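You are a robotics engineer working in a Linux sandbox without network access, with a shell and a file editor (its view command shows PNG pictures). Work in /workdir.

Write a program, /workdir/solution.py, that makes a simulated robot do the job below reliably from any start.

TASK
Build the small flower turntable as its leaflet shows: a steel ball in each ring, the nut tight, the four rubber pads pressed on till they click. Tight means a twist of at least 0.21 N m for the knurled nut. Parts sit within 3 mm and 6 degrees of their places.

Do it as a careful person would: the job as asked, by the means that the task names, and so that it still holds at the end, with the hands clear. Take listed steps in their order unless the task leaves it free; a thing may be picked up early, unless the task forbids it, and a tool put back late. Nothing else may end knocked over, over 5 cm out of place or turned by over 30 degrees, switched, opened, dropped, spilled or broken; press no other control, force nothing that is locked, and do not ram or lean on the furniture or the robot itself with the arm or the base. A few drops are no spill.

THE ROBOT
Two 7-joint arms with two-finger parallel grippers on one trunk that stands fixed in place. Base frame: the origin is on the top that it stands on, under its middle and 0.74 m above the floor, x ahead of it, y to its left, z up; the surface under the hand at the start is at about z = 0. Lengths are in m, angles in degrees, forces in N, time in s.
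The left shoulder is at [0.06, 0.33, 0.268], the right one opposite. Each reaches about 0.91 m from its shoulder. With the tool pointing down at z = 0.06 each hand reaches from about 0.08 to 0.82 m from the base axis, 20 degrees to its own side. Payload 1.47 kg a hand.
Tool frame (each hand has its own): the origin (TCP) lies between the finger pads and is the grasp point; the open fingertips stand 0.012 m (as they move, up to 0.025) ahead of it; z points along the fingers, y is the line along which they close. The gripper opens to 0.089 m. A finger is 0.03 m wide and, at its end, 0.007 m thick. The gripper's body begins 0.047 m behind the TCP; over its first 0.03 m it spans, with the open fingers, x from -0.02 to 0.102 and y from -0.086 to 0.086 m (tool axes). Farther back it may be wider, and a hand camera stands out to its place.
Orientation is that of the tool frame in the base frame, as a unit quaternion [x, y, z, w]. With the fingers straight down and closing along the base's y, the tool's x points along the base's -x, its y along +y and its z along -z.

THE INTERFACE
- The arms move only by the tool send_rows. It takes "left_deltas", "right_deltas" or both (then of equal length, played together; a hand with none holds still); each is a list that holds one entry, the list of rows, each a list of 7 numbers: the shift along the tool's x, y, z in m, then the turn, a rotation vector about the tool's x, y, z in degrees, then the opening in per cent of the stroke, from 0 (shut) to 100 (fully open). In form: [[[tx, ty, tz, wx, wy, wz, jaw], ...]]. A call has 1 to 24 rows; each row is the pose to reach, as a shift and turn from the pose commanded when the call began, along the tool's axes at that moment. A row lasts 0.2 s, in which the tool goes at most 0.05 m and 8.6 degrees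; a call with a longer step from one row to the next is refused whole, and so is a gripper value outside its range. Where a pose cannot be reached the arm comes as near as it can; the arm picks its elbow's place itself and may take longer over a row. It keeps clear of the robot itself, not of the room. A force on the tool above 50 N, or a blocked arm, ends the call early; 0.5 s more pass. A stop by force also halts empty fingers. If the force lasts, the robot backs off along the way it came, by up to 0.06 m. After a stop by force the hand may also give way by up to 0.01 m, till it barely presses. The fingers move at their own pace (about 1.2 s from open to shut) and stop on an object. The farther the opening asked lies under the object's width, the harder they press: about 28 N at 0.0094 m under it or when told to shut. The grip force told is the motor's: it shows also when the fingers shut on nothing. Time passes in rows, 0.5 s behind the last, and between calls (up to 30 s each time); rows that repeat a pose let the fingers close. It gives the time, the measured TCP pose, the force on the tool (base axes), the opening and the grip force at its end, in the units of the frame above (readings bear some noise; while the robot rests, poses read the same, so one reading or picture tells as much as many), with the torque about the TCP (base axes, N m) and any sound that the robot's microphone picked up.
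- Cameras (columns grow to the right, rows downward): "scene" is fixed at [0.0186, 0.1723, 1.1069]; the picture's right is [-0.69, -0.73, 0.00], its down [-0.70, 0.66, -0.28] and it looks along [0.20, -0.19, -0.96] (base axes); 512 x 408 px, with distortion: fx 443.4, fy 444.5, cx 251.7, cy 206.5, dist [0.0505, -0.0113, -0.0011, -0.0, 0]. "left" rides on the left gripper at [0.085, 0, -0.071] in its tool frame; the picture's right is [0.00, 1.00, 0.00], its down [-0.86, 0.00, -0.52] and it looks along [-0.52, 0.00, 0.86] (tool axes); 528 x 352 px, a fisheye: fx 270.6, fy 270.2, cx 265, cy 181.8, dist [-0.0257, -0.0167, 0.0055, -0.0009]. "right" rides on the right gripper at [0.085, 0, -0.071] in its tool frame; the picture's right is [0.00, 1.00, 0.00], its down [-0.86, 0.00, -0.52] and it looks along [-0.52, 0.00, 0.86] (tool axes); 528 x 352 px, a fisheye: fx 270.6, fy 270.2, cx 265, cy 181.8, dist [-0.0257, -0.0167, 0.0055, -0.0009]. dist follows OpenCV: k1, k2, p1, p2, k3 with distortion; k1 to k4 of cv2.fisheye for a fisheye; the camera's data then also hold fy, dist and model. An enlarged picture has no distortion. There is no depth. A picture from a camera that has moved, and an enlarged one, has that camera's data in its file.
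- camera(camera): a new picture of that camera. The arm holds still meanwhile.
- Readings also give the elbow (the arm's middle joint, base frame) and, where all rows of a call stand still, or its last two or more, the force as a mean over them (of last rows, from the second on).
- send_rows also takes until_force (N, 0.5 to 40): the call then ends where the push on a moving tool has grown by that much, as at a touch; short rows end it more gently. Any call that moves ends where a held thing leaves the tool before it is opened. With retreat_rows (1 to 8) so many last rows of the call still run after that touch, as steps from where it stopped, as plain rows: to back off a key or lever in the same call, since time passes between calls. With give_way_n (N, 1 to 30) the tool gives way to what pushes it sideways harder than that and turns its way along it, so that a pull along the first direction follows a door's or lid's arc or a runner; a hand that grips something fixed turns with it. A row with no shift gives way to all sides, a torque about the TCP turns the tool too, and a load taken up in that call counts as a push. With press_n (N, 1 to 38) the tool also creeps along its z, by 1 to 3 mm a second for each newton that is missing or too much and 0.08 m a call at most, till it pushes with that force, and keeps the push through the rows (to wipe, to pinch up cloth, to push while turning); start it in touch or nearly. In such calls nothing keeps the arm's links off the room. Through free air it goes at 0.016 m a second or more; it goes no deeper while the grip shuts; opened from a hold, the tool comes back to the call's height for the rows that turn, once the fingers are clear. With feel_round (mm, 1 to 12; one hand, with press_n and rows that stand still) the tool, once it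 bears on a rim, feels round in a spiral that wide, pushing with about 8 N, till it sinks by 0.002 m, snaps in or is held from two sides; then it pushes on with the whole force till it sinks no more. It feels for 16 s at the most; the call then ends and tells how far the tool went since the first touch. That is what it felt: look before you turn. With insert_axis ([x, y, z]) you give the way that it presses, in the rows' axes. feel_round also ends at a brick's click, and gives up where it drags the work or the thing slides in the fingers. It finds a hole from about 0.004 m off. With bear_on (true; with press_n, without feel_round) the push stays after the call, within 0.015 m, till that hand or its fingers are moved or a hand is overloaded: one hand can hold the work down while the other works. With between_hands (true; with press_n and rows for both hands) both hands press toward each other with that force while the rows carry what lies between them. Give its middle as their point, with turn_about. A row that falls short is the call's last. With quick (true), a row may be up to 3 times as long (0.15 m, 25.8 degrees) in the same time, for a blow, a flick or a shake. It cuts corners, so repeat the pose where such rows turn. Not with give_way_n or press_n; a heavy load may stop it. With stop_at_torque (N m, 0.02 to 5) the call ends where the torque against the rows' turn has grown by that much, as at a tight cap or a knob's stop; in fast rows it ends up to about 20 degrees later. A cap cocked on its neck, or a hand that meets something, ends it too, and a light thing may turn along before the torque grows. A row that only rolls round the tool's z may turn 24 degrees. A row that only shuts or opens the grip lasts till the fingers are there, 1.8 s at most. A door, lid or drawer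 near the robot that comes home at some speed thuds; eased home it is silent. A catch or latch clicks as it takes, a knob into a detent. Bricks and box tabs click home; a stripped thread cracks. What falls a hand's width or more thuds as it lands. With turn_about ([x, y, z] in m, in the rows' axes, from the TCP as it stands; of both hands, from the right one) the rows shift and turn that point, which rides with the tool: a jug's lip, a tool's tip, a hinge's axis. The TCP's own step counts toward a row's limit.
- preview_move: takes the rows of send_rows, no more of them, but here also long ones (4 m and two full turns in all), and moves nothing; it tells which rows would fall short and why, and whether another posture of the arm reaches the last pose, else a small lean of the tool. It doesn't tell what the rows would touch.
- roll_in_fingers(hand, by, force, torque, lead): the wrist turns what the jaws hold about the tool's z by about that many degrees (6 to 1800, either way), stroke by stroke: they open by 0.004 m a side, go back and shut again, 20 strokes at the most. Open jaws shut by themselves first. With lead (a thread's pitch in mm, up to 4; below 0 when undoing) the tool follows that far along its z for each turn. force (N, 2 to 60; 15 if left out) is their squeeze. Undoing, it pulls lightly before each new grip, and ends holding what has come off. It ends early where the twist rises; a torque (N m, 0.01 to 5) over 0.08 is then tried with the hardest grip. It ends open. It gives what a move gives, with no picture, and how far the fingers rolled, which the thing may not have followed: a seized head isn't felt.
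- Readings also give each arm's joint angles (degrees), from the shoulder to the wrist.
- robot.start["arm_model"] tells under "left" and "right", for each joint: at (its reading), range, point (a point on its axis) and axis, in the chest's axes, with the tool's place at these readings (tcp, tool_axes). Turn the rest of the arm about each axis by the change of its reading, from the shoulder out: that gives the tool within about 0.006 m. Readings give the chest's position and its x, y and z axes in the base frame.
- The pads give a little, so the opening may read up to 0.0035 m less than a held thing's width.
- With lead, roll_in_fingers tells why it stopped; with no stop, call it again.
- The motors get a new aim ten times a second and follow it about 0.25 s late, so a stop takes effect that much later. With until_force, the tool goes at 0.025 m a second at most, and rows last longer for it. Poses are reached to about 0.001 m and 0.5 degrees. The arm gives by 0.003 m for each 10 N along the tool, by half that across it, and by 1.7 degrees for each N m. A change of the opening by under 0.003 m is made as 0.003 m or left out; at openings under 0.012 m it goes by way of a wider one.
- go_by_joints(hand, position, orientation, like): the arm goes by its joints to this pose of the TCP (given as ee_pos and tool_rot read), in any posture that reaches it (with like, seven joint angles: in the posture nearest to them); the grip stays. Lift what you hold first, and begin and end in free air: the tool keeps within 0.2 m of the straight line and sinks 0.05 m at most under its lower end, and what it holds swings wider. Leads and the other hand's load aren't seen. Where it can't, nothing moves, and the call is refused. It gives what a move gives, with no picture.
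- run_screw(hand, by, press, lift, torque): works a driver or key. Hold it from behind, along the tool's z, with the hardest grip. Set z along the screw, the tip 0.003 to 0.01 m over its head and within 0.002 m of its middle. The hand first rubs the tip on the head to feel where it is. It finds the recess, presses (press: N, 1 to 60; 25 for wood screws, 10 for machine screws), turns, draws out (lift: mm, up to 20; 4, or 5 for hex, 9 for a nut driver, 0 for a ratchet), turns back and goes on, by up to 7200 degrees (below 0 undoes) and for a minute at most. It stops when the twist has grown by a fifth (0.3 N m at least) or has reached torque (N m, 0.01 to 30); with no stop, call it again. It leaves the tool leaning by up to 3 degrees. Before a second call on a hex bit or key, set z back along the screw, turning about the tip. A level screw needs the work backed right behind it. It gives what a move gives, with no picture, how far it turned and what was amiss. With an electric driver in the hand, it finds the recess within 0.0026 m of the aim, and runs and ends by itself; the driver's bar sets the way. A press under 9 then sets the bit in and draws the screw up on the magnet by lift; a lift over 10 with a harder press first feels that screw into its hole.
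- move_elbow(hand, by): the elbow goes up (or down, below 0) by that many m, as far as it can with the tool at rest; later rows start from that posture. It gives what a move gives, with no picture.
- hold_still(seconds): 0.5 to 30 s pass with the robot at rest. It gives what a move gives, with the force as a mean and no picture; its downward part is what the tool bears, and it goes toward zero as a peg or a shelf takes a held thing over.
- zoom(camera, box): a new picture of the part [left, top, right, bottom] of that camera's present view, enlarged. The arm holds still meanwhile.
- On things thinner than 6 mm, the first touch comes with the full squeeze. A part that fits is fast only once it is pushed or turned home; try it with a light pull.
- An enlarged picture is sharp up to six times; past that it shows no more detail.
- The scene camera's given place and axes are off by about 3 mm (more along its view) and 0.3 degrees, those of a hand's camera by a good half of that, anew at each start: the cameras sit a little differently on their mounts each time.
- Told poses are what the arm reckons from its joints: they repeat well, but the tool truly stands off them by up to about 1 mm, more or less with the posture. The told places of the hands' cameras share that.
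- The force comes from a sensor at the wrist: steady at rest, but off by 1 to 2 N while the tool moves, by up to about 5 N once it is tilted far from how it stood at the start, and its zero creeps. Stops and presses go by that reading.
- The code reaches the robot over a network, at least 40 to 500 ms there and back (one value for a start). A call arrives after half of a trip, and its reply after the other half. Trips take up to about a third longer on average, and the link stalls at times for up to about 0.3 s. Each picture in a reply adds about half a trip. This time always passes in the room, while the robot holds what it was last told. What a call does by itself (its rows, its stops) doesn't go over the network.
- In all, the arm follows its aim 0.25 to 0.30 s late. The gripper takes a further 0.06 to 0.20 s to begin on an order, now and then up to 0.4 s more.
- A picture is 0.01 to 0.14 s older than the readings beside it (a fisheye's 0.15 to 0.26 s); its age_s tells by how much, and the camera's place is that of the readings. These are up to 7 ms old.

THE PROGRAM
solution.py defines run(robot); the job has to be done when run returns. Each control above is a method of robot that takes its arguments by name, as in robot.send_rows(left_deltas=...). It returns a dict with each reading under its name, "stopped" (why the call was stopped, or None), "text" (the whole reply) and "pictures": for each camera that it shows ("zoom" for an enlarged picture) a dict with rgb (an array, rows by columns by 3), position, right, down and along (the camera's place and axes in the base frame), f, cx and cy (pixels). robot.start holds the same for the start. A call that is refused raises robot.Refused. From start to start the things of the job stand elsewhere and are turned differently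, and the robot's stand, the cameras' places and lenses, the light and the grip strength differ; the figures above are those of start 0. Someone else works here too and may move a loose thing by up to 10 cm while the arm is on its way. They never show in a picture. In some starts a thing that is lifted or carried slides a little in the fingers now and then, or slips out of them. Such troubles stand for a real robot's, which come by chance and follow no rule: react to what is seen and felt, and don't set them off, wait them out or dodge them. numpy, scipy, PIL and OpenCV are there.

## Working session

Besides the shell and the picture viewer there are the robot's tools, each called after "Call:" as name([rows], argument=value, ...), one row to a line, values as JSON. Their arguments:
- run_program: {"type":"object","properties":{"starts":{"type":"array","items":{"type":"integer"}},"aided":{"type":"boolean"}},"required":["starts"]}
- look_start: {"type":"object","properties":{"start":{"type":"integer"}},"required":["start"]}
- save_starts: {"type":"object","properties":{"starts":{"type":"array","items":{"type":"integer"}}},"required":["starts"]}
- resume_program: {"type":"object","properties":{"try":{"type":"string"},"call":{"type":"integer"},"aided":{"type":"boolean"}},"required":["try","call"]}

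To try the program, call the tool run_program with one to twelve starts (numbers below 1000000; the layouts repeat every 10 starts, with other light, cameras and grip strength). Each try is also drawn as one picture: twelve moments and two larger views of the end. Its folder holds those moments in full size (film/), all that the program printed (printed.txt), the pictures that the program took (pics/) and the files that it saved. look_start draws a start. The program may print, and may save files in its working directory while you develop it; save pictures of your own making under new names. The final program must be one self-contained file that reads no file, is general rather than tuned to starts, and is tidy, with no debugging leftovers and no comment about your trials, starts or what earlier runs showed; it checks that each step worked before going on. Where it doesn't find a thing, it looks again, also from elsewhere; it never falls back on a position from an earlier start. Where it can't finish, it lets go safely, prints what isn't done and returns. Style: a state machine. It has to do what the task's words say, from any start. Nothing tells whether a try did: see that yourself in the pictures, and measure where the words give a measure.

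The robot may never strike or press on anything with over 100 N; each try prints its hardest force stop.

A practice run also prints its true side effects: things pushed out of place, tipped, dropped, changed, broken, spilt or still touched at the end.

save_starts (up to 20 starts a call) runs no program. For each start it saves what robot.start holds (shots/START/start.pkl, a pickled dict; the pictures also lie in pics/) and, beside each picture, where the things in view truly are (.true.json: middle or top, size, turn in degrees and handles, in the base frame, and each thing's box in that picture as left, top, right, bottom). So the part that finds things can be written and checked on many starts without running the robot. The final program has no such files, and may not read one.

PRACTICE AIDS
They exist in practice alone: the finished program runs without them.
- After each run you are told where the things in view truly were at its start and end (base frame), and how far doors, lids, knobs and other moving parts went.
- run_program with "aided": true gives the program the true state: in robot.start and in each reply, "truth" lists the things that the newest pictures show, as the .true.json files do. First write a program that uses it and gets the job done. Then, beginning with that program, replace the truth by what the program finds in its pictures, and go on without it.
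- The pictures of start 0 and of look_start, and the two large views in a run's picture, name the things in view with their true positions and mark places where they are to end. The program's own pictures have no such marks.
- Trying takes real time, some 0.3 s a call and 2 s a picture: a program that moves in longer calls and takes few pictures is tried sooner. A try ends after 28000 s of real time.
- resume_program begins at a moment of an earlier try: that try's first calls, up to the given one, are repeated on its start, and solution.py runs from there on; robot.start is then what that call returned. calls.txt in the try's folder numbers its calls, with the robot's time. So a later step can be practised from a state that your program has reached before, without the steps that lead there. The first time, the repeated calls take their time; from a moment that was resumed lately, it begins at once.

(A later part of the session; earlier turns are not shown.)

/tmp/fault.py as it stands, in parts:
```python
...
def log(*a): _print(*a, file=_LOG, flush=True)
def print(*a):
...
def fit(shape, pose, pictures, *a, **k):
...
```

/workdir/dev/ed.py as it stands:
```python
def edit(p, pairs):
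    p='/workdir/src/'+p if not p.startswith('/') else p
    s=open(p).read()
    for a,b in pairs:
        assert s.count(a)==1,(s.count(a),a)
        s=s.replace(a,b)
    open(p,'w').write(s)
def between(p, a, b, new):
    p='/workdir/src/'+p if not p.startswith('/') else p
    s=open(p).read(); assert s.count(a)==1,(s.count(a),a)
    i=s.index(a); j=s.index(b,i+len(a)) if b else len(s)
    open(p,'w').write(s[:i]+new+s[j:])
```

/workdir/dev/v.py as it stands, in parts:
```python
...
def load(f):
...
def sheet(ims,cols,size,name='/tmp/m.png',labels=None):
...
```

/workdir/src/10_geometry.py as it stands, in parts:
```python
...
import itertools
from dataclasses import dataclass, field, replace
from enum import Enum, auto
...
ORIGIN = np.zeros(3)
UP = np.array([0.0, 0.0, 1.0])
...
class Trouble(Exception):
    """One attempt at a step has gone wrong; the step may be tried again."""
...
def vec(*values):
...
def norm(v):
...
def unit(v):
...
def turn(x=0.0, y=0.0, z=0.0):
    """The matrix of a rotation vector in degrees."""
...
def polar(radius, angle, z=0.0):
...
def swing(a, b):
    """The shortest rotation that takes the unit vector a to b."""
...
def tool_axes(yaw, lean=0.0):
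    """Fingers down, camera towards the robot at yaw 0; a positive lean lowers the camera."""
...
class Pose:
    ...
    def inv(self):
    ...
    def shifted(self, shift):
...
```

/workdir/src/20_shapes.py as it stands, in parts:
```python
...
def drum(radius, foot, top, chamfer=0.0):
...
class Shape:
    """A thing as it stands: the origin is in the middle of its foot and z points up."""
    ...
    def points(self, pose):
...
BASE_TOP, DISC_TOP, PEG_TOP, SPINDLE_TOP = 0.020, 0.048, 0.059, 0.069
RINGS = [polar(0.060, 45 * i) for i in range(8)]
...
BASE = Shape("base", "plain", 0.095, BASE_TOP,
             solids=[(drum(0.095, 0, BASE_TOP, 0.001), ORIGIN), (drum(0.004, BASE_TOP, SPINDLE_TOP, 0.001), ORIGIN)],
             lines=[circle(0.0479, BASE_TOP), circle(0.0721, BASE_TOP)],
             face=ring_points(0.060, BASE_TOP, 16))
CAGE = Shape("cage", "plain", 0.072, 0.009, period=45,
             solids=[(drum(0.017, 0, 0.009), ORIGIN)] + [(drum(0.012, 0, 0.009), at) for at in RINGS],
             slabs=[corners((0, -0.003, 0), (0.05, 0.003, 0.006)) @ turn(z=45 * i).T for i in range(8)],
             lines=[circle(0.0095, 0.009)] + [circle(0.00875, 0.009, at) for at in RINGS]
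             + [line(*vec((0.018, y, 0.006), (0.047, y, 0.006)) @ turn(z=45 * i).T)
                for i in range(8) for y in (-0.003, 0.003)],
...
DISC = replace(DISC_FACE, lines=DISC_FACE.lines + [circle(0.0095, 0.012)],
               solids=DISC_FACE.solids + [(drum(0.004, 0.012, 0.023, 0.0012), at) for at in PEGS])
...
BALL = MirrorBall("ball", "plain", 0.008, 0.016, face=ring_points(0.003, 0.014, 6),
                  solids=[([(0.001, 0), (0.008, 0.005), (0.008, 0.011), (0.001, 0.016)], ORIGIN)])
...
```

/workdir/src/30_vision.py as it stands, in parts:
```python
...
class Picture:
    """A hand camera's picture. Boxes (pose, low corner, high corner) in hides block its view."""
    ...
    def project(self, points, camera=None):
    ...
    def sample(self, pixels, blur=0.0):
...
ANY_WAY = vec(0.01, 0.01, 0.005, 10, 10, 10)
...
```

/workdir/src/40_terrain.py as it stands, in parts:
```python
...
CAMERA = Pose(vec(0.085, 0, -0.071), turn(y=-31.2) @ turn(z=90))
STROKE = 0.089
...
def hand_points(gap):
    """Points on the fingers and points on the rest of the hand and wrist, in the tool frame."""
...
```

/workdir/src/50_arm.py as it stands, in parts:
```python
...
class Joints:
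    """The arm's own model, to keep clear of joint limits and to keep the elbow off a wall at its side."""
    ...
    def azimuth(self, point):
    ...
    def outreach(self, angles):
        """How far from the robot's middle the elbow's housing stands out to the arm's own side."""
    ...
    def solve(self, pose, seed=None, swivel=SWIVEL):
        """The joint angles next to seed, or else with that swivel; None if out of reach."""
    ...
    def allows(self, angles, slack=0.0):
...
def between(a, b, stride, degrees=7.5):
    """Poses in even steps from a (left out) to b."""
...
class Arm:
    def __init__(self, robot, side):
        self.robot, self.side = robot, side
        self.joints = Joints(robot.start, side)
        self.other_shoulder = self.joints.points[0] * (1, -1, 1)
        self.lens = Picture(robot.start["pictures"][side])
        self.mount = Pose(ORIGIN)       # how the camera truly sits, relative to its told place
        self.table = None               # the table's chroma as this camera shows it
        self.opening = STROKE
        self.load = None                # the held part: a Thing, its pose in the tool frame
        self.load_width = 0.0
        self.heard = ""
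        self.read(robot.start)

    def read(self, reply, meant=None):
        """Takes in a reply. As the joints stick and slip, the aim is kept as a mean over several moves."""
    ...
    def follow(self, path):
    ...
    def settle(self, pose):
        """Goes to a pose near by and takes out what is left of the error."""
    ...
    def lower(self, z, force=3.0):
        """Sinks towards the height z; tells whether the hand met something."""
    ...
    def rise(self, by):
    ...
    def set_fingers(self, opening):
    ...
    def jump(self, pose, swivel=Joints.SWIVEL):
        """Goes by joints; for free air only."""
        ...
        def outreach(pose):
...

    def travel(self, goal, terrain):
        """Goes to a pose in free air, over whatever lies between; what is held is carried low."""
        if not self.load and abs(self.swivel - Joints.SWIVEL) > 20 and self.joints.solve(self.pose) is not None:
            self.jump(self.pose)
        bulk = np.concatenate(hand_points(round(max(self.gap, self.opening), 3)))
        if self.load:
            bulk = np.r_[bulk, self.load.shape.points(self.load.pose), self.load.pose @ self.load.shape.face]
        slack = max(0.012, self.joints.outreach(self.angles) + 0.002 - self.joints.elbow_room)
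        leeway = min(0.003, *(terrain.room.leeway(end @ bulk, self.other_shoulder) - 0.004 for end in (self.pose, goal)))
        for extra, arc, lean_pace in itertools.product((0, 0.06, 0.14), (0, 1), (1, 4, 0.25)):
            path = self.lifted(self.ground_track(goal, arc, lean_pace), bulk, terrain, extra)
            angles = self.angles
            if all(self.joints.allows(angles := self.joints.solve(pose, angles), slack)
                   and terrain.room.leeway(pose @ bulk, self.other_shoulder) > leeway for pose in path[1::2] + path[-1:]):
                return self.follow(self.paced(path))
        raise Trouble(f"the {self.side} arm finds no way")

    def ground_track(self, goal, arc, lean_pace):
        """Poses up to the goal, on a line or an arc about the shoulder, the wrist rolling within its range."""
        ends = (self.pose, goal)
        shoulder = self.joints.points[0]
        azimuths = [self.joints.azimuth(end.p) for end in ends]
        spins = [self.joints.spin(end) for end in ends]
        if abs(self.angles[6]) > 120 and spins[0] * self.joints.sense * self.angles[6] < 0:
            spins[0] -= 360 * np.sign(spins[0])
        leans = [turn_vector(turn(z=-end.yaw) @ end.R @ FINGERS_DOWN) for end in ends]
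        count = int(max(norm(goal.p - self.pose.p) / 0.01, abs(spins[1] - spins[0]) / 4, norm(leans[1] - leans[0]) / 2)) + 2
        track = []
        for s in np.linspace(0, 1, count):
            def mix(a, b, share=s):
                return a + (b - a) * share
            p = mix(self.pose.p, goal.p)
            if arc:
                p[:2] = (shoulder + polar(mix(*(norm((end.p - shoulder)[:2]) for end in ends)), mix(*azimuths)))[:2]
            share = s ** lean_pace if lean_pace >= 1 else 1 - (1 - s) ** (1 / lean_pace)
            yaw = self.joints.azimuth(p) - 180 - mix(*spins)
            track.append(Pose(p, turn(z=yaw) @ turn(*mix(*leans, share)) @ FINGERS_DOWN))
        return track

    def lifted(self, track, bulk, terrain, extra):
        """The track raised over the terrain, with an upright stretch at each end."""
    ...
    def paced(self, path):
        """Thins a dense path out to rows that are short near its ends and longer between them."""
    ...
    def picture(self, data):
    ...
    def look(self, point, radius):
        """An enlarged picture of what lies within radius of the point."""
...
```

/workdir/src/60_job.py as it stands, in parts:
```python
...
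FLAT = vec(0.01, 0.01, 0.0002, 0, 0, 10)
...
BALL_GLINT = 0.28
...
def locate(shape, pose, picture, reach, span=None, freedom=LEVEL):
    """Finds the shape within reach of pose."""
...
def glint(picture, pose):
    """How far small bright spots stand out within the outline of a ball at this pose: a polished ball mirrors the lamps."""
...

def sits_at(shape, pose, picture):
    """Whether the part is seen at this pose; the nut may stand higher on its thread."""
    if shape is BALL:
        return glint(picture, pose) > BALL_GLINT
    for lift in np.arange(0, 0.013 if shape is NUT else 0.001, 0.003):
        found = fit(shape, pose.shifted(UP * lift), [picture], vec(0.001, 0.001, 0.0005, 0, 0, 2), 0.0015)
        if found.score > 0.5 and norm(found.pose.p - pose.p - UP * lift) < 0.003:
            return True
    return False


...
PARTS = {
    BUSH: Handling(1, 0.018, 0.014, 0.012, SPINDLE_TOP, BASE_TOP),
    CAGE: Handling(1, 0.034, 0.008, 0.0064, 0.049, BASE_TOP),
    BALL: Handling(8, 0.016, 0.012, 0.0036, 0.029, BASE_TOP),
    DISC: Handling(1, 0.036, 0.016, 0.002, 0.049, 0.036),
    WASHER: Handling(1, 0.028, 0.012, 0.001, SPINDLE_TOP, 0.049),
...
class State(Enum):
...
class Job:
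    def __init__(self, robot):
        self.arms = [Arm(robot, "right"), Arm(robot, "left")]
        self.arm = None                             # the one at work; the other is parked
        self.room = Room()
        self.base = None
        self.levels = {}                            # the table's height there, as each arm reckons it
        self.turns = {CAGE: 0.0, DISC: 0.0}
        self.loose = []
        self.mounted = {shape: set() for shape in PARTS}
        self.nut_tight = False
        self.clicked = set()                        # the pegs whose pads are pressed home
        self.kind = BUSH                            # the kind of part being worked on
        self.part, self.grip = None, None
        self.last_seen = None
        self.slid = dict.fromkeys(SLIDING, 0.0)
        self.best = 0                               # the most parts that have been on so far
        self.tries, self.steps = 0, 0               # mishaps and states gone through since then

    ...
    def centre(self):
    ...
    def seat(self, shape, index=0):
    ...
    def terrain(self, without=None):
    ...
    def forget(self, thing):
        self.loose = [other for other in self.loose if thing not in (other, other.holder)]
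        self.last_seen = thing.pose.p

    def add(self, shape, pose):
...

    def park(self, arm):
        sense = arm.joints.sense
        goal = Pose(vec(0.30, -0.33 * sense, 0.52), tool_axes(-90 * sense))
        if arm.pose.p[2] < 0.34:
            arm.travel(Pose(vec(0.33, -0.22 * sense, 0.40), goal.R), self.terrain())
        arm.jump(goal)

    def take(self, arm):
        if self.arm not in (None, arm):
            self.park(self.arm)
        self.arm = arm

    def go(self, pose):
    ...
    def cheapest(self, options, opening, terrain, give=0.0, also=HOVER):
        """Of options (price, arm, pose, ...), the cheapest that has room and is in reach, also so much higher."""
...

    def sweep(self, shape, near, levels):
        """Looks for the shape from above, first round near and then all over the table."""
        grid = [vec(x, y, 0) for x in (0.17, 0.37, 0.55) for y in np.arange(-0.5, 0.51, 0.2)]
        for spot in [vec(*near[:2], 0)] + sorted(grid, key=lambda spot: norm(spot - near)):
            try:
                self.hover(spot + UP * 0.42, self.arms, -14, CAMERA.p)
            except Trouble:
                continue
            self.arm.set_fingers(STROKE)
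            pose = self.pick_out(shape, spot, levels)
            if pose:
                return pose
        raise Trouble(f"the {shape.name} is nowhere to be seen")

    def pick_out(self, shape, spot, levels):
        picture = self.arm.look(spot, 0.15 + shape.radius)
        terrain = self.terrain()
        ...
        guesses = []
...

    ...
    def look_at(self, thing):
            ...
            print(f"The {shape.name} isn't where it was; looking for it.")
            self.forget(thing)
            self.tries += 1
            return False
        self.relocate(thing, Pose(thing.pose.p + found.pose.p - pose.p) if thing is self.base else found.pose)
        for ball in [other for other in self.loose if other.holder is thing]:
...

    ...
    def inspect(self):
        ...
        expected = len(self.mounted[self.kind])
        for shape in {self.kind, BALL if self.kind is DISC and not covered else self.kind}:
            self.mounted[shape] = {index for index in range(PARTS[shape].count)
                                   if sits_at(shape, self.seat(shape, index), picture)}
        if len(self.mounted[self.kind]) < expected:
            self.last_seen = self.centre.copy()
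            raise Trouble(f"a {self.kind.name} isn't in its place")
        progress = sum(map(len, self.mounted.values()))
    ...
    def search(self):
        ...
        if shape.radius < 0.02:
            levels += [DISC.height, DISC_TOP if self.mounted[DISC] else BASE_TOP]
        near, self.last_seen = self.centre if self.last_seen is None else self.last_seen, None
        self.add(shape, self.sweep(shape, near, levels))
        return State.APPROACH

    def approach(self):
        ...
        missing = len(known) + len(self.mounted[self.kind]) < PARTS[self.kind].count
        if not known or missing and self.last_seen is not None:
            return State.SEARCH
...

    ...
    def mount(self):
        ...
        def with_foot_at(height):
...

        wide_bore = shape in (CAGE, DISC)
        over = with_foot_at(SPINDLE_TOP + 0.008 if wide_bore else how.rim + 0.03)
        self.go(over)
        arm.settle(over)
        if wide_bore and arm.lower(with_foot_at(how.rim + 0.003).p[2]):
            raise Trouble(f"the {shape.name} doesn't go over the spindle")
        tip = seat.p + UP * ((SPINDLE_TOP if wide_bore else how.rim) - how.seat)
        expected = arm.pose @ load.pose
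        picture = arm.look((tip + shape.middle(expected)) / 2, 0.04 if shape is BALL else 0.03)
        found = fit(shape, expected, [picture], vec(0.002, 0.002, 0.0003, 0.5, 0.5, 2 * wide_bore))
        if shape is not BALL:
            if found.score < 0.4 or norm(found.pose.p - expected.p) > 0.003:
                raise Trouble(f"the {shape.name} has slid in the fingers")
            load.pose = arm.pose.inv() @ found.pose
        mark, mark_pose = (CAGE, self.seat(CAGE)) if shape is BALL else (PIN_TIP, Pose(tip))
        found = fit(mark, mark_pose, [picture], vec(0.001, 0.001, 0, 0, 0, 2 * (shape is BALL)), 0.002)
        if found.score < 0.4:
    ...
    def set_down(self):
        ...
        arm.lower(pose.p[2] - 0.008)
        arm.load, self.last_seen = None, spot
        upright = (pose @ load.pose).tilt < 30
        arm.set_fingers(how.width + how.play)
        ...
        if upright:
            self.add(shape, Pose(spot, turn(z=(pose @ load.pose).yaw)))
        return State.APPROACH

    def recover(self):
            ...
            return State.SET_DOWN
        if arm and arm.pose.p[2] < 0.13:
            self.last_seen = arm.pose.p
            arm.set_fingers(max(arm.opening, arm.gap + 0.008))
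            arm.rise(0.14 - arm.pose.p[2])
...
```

```bash
cd /workdir; cat > /tmp/t6.py <<'E'
exec(open('/workdir/dev/v.py').read())
import re
rows=[]
def spot(picture,pose,radius=0.016):
    middle=BALL.middle(pose); steps=0.0005*np.arange(-36,37)
    grid=np.stack(np.meshgrid(steps,steps,0.0),-1)[:,:,0]
    px=picture.project(middle+grid@swing(UP,unit(picture.camera.p-middle)).T)
    return picture.sample(px)
tiles=[]
for run in sys.argv[1:]:
    L=open(f'/workdir/runs/{run}/log.txt').read()
    c=vec(*map(float,re.findall(r'fit#\d+ base score \S+ at \[(.*?)\]',L)[12].split()))/1000
    done=0
    for f in sorted(glob.glob(f'/workdir/runs/{run}/pics/*_zoom.png'))[::-1]:
        d=load(f); p=Picture(d,table=vec(-0.4,0.0))
        if not 0.222<p.camera.p[2]<0.24: continue
        b=locate(BASE,Pose(c*(1,1,0)),p,0.012,freedom=ANY_WAY)
        if b.score<0.7: continue
        g=locate(CAGE,Pose(b.pose.p+UP*0.02),p,0.004,freedom=FLAT)
        if g.score<0.6: continue
        out=[]
        for r in RINGS:
            s=Pose(g.pose@r); gl=glint(p,s)
            if gl>0.2:
                ft=fit(BALL,s,[p],vec(0.001,0.001,0.0003,0,0,0),0.0015)
                ring=fit(Shape('r','plain',0.012,0.009,solids=[(drum(0.012,0,0.009),ORIGIN)]),s,[p],vec(0.0003,0.0003,0,0,0,0),0.0006)
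                out.append(f'{gl:.2f}/{ft.score:.2f}/{norm(ft.pose.p-s.p)*1000:.1f}/{ring.score:.2f}')
                if done==0 or gl<0.45 : tiles.append(spot(p,s)[:,:,::-1].astype('u1'))
        print(run,f[-12:-9],' '.join(out)); done+=1
        if done>=int(os.environ.get('N',2)): break
sheet(tiles,12,120)
E
N=5 python3 /tmp/t6.py 027_start22; python3 /tmp/t6.py 027_start22 026_start21 026_start27 025_start30 024_start29 024_start31 023_start33
```

```text
027_start22 571 0.62/0.86/0.6/0.79 0.68/0.88/0.2/0.77 0.75/0.72/0.8/0.89 0.65/0.86/0.2/0.83 0.67/0.79/0.5/0.94 0.66/0.76/0.5/0.89 0.77/0.72/0.6/0.83 0.62/0.86/0.5/0.84
027_start22 520 0.68/0.72/0.4/0.90 0.66/0.72/0.1/0.91 0.70/0.84/0.6/0.96 0.68/0.86/0.4/0.79 0.72/0.86/0.4/0.84 0.71/0.70/0.2/0.85 0.68/0.74/0.3/0.93
027_start22 516 0.59/0.74/0.4/0.91 0.67/0.69/0.2/0.84 0.69/0.79/0.8/0.86 0.66/0.65/0.2/0.82 0.70/0.84/0.1/0.78 0.68/0.85/0.3/0.84 0.66/0.79/0.4/0.86
027_start22 427 0.53/0.80/0.3/0.88 0.62/0.80/0.7/0.92 0.67/0.74/1.1/0.89 0.64/0.64/0.1/0.86 0.66/0.85/0.4/0.76 0.68/0.90/0.3/0.85 0.45/0.40/0.9/0.82 0.58/0.70/0.3/0.92
027_start22 387 0.61/0.75/0.3/0.88 0.64/0.74/0.6/0.89 0.71/0.70/0.5/0.85 0.70/0.80/0.7/0.88 0.69/0.78/0.6/0.88 0.74/0.81/0.5/0.81 0.62/0.85/0.3/0.60
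027_start22 571 0.62/0.86/0.6/0.79 0.68/0.88/0.2/0.77 0.75/0.72/0.8/0.89 0.65/0.86/0.2/0.83 0.67/0.79/0.5/0.94 0.66/0.76/0.5/0.89 0.77/0.72/0.6/0.83 0.62/0.86/0.5/0.84
027_start22 520 0.68/0.72/0.4/0.90 0.66/0.72/0.1/0.91 0.70/0.84/0.6/0.96 0.68/0.86/0.4/0.79 0.72/0.86/0.4/0.84 0.71/0.70/0.2/0.85 0.68/0.74/0.3/0.93
026_start21 428 0.49/0.72/0.4/0.71 0.50/0.74/0.7/0.86 0.49/0.80/0.8/0.89 0.51/0.72/0.7/0.89 0.46/0.70/0.2/0.83 0.48/0.71/0.8/0.81 0.47/0.82/0.6/0.85 0.48/0.69/0.4/0.80
026_start21 371 0.54/0.71/0.5/0.81 0.53/0.79/1.1/0.90 0.56/0.71/0.7/0.90 0.54/0.68/0.5/0.81 0.53/0.64/0.3/0.76 0.53/0.82/0.4/0.86 0.53/0.64/0.6/0.85
026_start27 677 0.59/0.74/0.7/0.78 0.64/0.74/0.9/0.78 0.68/0.81/1.3/0.76 0.65/0.65/0.5/0.78 0.64/0.68/0.7/0.84 0.57/0.85/0.4/0.93 0.61/0.71/0.8/0.89
026_start27 675 0.63/0.78/0.7/0.85 0.63/0.62/0.5/0.78 0.62/0.74/1.1/0.77 0.64/0.69/0.9/0.80 0.60/0.66/0.6/0.86 0.62/0.85/0.4/0.88 0.61/0.70/0.4/0.88
025_start30 295 0.90/0.62/0.1/0.86 0.90/0.64/0.4/0.90 0.87/0.79/0.5/0.99 0.83/0.68/0.5/0.83 0.83/0.66/0.6/0.89 0.81/0.72/0.6/0.90 0.84/0.79/1.1/0.82 0.89/0.72/0.8/0.83
025_start30 273 0.85/0.71/0.6/0.81 0.86/0.72/0.2/0.84 0.85/0.75/1.0/0.84 0.85/0.71/0.8/0.90 0.92/0.74/1.1/0.75 0.86/0.72/0.5/0.89 0.89/0.85/0.3/0.85
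024_start29 287 0.87/0.84/0.5/0.85 0.87/0.75/0.5/0.82 0.89/0.80/0.7/0.78 0.91/0.68/1.0/0.85 0.89/0.53/0.8/0.80 0.91/0.75/0.9/0.68 0.90/0.72/0.4/0.78 0.91/0.81/0.4/0.73
024_start29 267 0.89/0.78/0.8/0.94 0.87/0.88/0.3/0.85 0.86/0.65/0.6/0.81 0.93/0.60/0.7/0.82 1.00/0.66/0.9/0.88 0.89/0.69/0.7/0.87 0.85/0.72/0.8/0.79
024_start31 299 0.91/0.57/0.4/0.83 0.99/0.68/0.5/0.71 0.96/0.72/1.0/0.83 0.95/0.54/0.4/0.92 0.89/0.54/0.3/0.85 0.89/0.70/1.1/0.74 0.83/0.69/1.2/0.80 0.87/0.65/0.8/0.75
024_start31 277 0.89/0.69/0.9/0.94 0.91/0.57/0.5/0.87 0.94/0.66/0.6/0.88 0.90/0.57/0.3/0.91 0.89/0.61/0.8/0.86 0.90/0.56/0.8/0.73 0.92/0.62/0.6/0.62
023_start33 288 0.90/0.65/0.8/0.88 0.89/0.61/0.3/0.93 0.92/0.64/0.8/0.90 0.93/0.55/0.4/0.83 0.92/0.72/0.8/0.63 0.95/0.50/0.4/0.74 0.95/0.70/0.9/0.82 0.87/0.71/1.1/0.80
023_start33 267 0.89/0.64/1.3/0.90 0.88/0.65/0.2/0.86 0.93/0.60/0.3/0.75 0.95/0.65/0.6/0.82 0.97/0.62/0.9/0.74 0.96/0.69/0.7/0.86 0.88/0.70/1.1/0.78
```

```bash
cd /workdir; python3 - <<'E'
s=open('/tmp/t6.py').read()
a=s.index("                ft=fit(BALL"); b=s.index("                if done==0")
s=s[:a]+"""                ft=locate(BALL,s,p,0.014); out.append(f'{ft.score:.2f}/{norm(ft.pose.p-s.p)*1000:.1f}')
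"""+s[b:]
open('/tmp/t6.py','w').write(s)
E
N=4 python3 /tmp/t6.py 027_start22; python3 /tmp/t6.py 026_start21 026_start27 025_start30 024_start29 024_start31 023_start33
```

```text
027_start22 571 0.74/1.3 0.72/1.3 0.76/1.4 0.76/1.2 0.79/0.7 0.74/1.2 0.71/3.4 0.72/0.9
027_start22 520 0.78/1.5 0.79/0.9 0.82/0.7 0.71/1.1 0.84/1.4 0.78/1.4 0.74/0.4
027_start22 516 0.76/0.8 0.68/0.2 0.72/0.9 0.72/1.1 0.71/1.3 0.86/0.3 0.74/0.9
027_start22 427 0.71/1.2 0.79/0.8 0.74/1.3 0.74/1.0 0.74/1.1 0.89/0.8 0.66/7.2 0.70/0.4
026_start21 428 0.71/1.2 0.72/0.7 0.84/0.9 0.70/0.7 0.70/1.0 0.75/1.4 0.72/1.5 0.76/1.1
026_start21 371 0.74/0.9 0.70/2.2 0.69/3.5 0.71/1.0 0.68/1.5 0.81/1.0 0.68/1.4
026_start27 677 0.74/0.8 0.72/1.5 0.80/1.4 0.75/1.2 0.75/0.8 0.76/1.3 0.74/1.1
026_start27 675 0.75/0.8 0.80/1.4 0.78/1.3 0.74/3.5 0.69/1.3 0.79/1.0 0.76/1.3
025_start30 295 0.68/1.3 0.71/1.2 0.84/1.4 0.71/1.1 0.66/1.4 0.72/1.3 0.72/1.2 0.72/1.1
025_start30 273 0.71/0.6 0.71/1.2 0.74/1.5 0.74/1.0 0.71/1.1 0.70/0.5 0.72/1.4
024_start29 287 0.80/1.6 0.76/1.0 0.78/1.1 0.70/1.3 0.66/1.3 0.75/1.1 0.71/0.6 0.71/1.5
024_start29 267 0.75/1.0 0.88/0.3 0.76/1.2 0.79/1.0 0.65/1.2 0.71/0.9 0.74/1.3
024_start31 299 0.65/0.9 0.66/1.2 0.71/1.2 0.60/1.0 0.64/1.0 0.69/1.4 0.71/1.1 0.65/0.8
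024_start31 277 0.76/1.2 0.70/1.0 0.74/1.3 0.64/1.6 0.66/1.4 0.65/3.2 0.65/1.1
023_start33 288 0.65/0.8 0.62/0.3 0.75/0.9 0.62/1.1 0.72/0.9 0.65/0.9 0.70/0.9 0.71/1.2
023_start33 267 0.70/1.4 0.62/1.4 0.59/1.5 0.76/0.9 0.64/1.0 0.69/0.7 0.70/1.1
```

```bash
cd /workdir; cat > /tmp/e.py <<'E'
exec(open('/workdir/dev/ed.py').read())
edit('10_geometry.py',[('from dataclasses import','from contextlib import suppress\nfrom dataclasses import')])
between('50_arm.py','    def travel(self, goal, terrain):','        ends = (self.pose, goal)','''    def travel(self, goal, terrain):
        """Goes to a pose in free air, over whatever lies between; what is held takes the lowest way."""
        if not self.load and abs(self.swivel - Joints.SWIVEL) > 20:
            with suppress(Trouble):
                self.jump(self.pose)
        bulk = np.concatenate(hand_points(round(max(self.gap, self.opening), 3)))
        if self.load:
            bulk = np.r_[bulk, self.load.shape.points(self.load.pose), self.load.pose @ self.load.shape.face]
        slack = max(0.012, self.joints.outreach(self.angles) + 0.002 - self.joints.elbow_room)
        leeway = min(0.003, *(terrain.room.leeway(end @ bulk, self.other_shoulder) - 0.004 for end in (self.pose, goal)))
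        ways = []
        for bow, lean_pace in itertools.product((0, 0.04, -0.04, 0.08, -0.08), (1, 4, 0.25)):
            track = self.ground_track(goal, bow, lean_pace)
            peak = max(pose.p[2] for pose in self.lifted(track, bulk, terrain, 0)) if self.load else 0
            ways.append((peak + 0.1 * abs(bow) + 0.002 * (lean_pace != 1), track))
        for extra, (_, track) in itertools.product((0, 0.06, 0.14), sorted(ways, key=lambda way: way[0])):
            path = self.lifted(track, bulk, terrain, extra)
            angles = self.angles
            if all(self.joints.allows(angles := self.joints.solve(pose, angles), slack)
                   and terrain.room.leeway(pose @ bulk, self.other_shoulder) > leeway for pose in path[1::2] + path[-1:]):
                return self.follow(self.paced(path))
        raise Trouble(f"the {self.side} arm finds no way")

    def ground_track(self, goal, bow, lean_pace):
        """Poses up to the goal, on a line that bows out to one side, the wrist rolling within its range."""
''')
edit('50_arm.py',[('''        shoulder = self.joints.points[0]
        azimuths = [self.joints.azimuth(end.p) for end in ends]
''','''        aside = bow * unit(np.cross(UP, goal.p - self.pose.p))
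'''),
('''            p = mix(self.pose.p, goal.p)
            if arc:
                p[:2] = (shoulder + polar(mix(*(norm((end.p - shoulder)[:2]) for end in ends)), mix(*azimuths)))[:2]
''','''            p = mix(self.pose.p, goal.p) + aside * np.sin(np.pi * s ** 1.5)
'''),
('max(norm(goal.p - self.pose.p) / 0.01, abs','max((norm(goal.p - self.pose.p) + 2 * abs(bow)) / 0.01, abs')])
between('60_job.py','    def park(self, arm):','    def take(self, arm):','''    def withdraw(self, arm):
        """Takes the hand up into the free air before the robot, where it may go by joints."""
        if arm.pose.p[2] < 0.32:
            point = vec(0.33, -0.22 * arm.joints.sense, 0.40)
            spin = np.clip(arm.joints.spin(arm.pose), -160, 160)
            try:
                arm.travel(Pose(point, tool_axes(arm.joints.azimuth(point) - 180 - spin)), self.terrain())
            except Trouble:
                arm.rise(0.34 - arm.pose.p[2])

    def park(self, arm):
        self.withdraw(arm)
        arm.jump(Pose(vec(0.30, -0.33 * arm.joints.sense, 0.52), tool_axes(-90 * arm.joints.sense)))

''')
between('60_job.py','    def sweep(self, shape, near, levels):','    def pick_out(','''    def overlook(self, spot):
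        """Brings a camera high over the spot, or as near to that as there is room."""
        options = []
        for arm, x, y in itertools.product(self.arms, np.arange(0.2, 0.51, 0.03), np.arange(-0.15, 0.4, 0.03)):
            eye, R = vec(x, -y * arm.joints.sense, 0.44), tool_axes(-90 * arm.joints.sense, -12)
            aside = (eye - spot)[:2] - (0, 0.03 * arm.joints.sense)
            options.append((100 * norm(aside) + 3 * (arm is not self.arm), arm, Pose(eye - R @ CAMERA.p, R)))
        arm, pose = self.cheapest(options, STROKE, self.terrain(), also=0.0)
        self.take(arm)
        self.withdraw(arm)
        arm.jump(pose)
        if arm.opening < STROKE:
            arm.set_fingers(STROKE)

    def sweep(self, shape, near, levels):
        """Looks for the shape from above, first round near and then all over the table."""
        grid = [vec(x, y, 0) for x in (0.08, 0.3, 0.52) for y in np.linspace(*self.room.walls, 11)[1::2]]
        for spot in [vec(*near[:2], 0)] + sorted(grid, key=lambda spot: norm(spot - near)):
            with suppress(Trouble):
                self.overlook(spot + polar(0.05 * bool(self.tries > 1), 40 * self.tries))
                if pose := self.pick_out(shape, spot, levels):
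                    return pose
        self.tries += 2
        raise Trouble(f"the {shape.name} is nowhere to be seen")

''')
edit('60_job.py',[('        self.last_seen = None\n','        self.last_seen = {}                         # by shape: where one that has gone missing was last\n'),
('''        self.last_seen = thing.pose.p
''',''),
('''            self.forget(thing)
            self.tries += 1
''','''            self.forget(thing)
            self.last_seen[shape] = pose.p
            self.tries += 1
'''),
('''        for shape in {self.kind, BALL if self.kind is DISC and not covered else self.kind}:
            self.mounted[shape] = {index for index in range(PARTS[shape].count)
                                   if sits_at(shape, self.seat(shape, index), picture)}
''','''        for shape in {self.kind, BALL if self.kind is DISC and not covered else self.kind}:
            self.mounted[shape] = {index for index in range(PARTS[shape].count)
                                   if sits_at(shape, self.seat(shape, index), picture, doubt=bool(self.tries))}
'''),
('''            self.last_seen = self.centre.copy()
''',''),
('''def sits_at(shape, pose, picture):
    """Whether the part is seen at this pose; the nut may stand higher on its thread."""
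    if shape is BALL:
        return glint(picture, pose) > BALL_GLINT
''','''def sits_at(shape, pose, picture, doubt=False):
    """Whether the part is seen at this pose. In doubt, a ball may be perched on a rim; the nut may be high on its thread."""
    if shape is BALL:
        return glint(picture, pose) > BALL_GLINT and not (doubt and norm(locate(BALL, pose, picture, 0.014).pose.p - pose.p) > 0.005)
'''),
('''            levels += [DISC.height, DISC_TOP if self.mounted[DISC] else BASE_TOP]
        near, self.last_seen = self.centre if self.last_seen is None else self.last_seen, None
        self.add(shape, self.sweep(shape, near, levels))
''','''            levels += [DISC_TOP] if self.mounted[DISC] else [DISC.height, BASE_TOP] + [BASE_TOP + CAGE.height] * (shape is BALL)
        self.add(shape, self.sweep(shape, self.last_seen.pop(shape, self.centre), levels))
'''),
('missing and self.last_seen is not None:','missing and self.kind in self.last_seen:'),
('        arm.load, self.last_seen = None, spot\n','        arm.load, self.last_seen[shape] = None, spot\n'),
('''            self.add(shape, Pose(spot, turn(z=(pose @ load.pose).yaw)))
        return State.APPROACH''','''            self.add(shape, Pose(spot, turn(z=(pose @ load.pose).yaw)))
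        return State.INSPECT'''),
('''        if arm and arm.pose.p[2] < 0.13:
            self.last_seen = arm.pose.p
''','''        if arm and arm.pose.p[2] < 0.2:
            self.last_seen[self.kind] = arm.pose.p
        if arm and arm.pose.p[2] < 0.13:
''')])
between('60_job.py','''        wide_bore = shape in (CAGE, DISC)''','''        mark, mark_pose =''','''        wide_bore = shape in (CAGE, DISC)
        over = with_foot_at(SPINDLE_TOP + 0.01 if wide_bore else how.rim + (0.013 if shape is BALL else 0.03))
        self.go(over)
        arm.settle(over)
        if wide_bore and arm.lower(with_foot_at(how.rim + 0.003).p[2]):
            if arm.pose.p[2] > with_foot_at(how.rim + 0.012).p[2]:
                raise Trouble(f"the {shape.name} doesn't go over the spindle")
            arm.rise(0.003)
        tip = seat.p + UP * ((SPINDLE_TOP if wide_bore else how.rim) - how.seat)
        expected = arm.pose @ load.pose
        picture = arm.look((tip + shape.middle(expected)) / 2, 0.04 if shape is BALL else 0.03)
        if shape is not BALL:
            found = held_at(shape, expected, picture)
            home = home.shifted(UP * (expected.p - found.p)[2])
            load.pose = arm.pose.inv() @ found
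''')
edit('60_job.py',[('''def sits_at(''','''def held_at(shape, expected, picture):
    """The pose of a part that hangs upright in the fingers; it may have slid down in them."""
    found = fit(shape, expected, [picture], vec(0.002, 0.002, 0.0003, 0.5, 0.5, 2))
    if found.score < 0.75:
        for slide in (0.002, 0.004, 0.006, 0.008):
            other = fit(shape, expected.shifted(-UP * slide), [picture], vec(0.0005, 0.0005, 0.002, 0.5, 0.5, 2))
            found = other if other.score > max(found.score + 0.1, 0.6) else found
    if found.score < 0.4 or norm((found.pose.p - expected.p)[:2]) > 0.003:
        raise Trouble(f"the {shape.name} has shifted in the fingers")
    return found.pose


def sits_at(''')])
E
python3 /tmp/e.py; grep -n "def mount" -A52 src/60_job.py
```

```text
616:    def mount(self):
617-        """Carries the part over its place, lines the two up by a close picture and lowers it home."""
618-        arm, load = self.arm, self.arm.load
619-        shape, how = load.shape, PARTS[load.shape]
620-        options = [(0.0, arm, Pose(self.seat(shape, index).p, turn(z=angle)) @ load.pose.inv(), index)
621-                   for index in set(range(how.count)) - self.mounted[shape]
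622-                   for angle in self.turns[CAGE] + np.arange(0, 360, 45 if shape is DISC else 15)]
623-        _, home, index = self.cheapest(options, how.width + 0.008, self.terrain(), 0.008)
624-        seat = self.seat(shape, index)
625-
626-        def with_foot_at(height):
627-            return home.shifted(UP * (height - how.seat))
628-
629-        wide_bore = shape in (CAGE, DISC)
630-        over = with_foot_at(SPINDLE_TOP + 0.01 if wide_bore else how.rim + (0.013 if shape is BALL else 0.03))
631-        self.go(over)
632-        arm.settle(over)
633-        if wide_bore and arm.lower(with_foot_at(how.rim + 0.003).p[2]):
634-            if arm.pose.p[2] > with_foot_at(how.rim + 0.012).p[2]:
635-                raise Trouble(f"the {shape.name} doesn't go over the spindle")
636-            arm.rise(0.003)
637-        tip = seat.p + UP * ((SPINDLE_TOP if wide_bore else how.rim) - how.seat)
638-        expected = arm.pose @ load.pose
639-        picture = arm.look((tip + shape.middle(expected)) / 2, 0.04 if shape is BALL else 0.03)
640-        if shape is not BALL:
641-            found = held_at(shape, expected, picture)
642-            home = home.shifted(UP * (expected.p - found.p)[2])
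643-            load.pose = arm.pose.inv() @ found
644-        mark, mark_pose = (CAGE, self.seat(CAGE)) if shape is BALL else (PIN_TIP, Pose(tip))
645-        found = fit(mark, mark_pose, [picture], vec(0.001, 0.001, 0, 0, 0, 2 * (shape is BALL)), 0.002)
646-        if found.score < 0.4:
647-            raise Trouble(f"the {mark.name} isn't under the {shape.name}")
648-        home = home.shifted((found.pose @ mark_pose.inv() @ seat).p - (home @ load.pose).p)
649-        arm.settle(with_foot_at(how.rim + 0.003))
650-        self.insert(with_foot_at(THREAD_START) if shape is NUT else home)
651-        if wide_bore:
652-            self.turns[shape] = (arm.pose @ load.pose).yaw
653-        self.mounted[shape].add(index)
654-        arm.load = None
655-        if shape is NUT:
656-            return State.TIGHTEN
657-        arm.set_fingers(how.width + 0.008)
658-        arm.rise(0.04)
659-        return State.INSPECT
660-
661-    def insert(self, home):
662-        arm = self.arm
663-        reached = home.p[2] + {BALL: 0.009, PAD: 0.004}.get(arm.load.shape, 0.0025)
664-        arm.lower(home.p[2] - 0.003, 4.0)
665-        for spiral in (2, 3, 5):
666-            if arm.pose.p[2] > reached:
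667-                arm.send([arm.aim] * 2, press_n=8, feel_round=spiral)
668-        if arm.pose.p[2] > reached:
```

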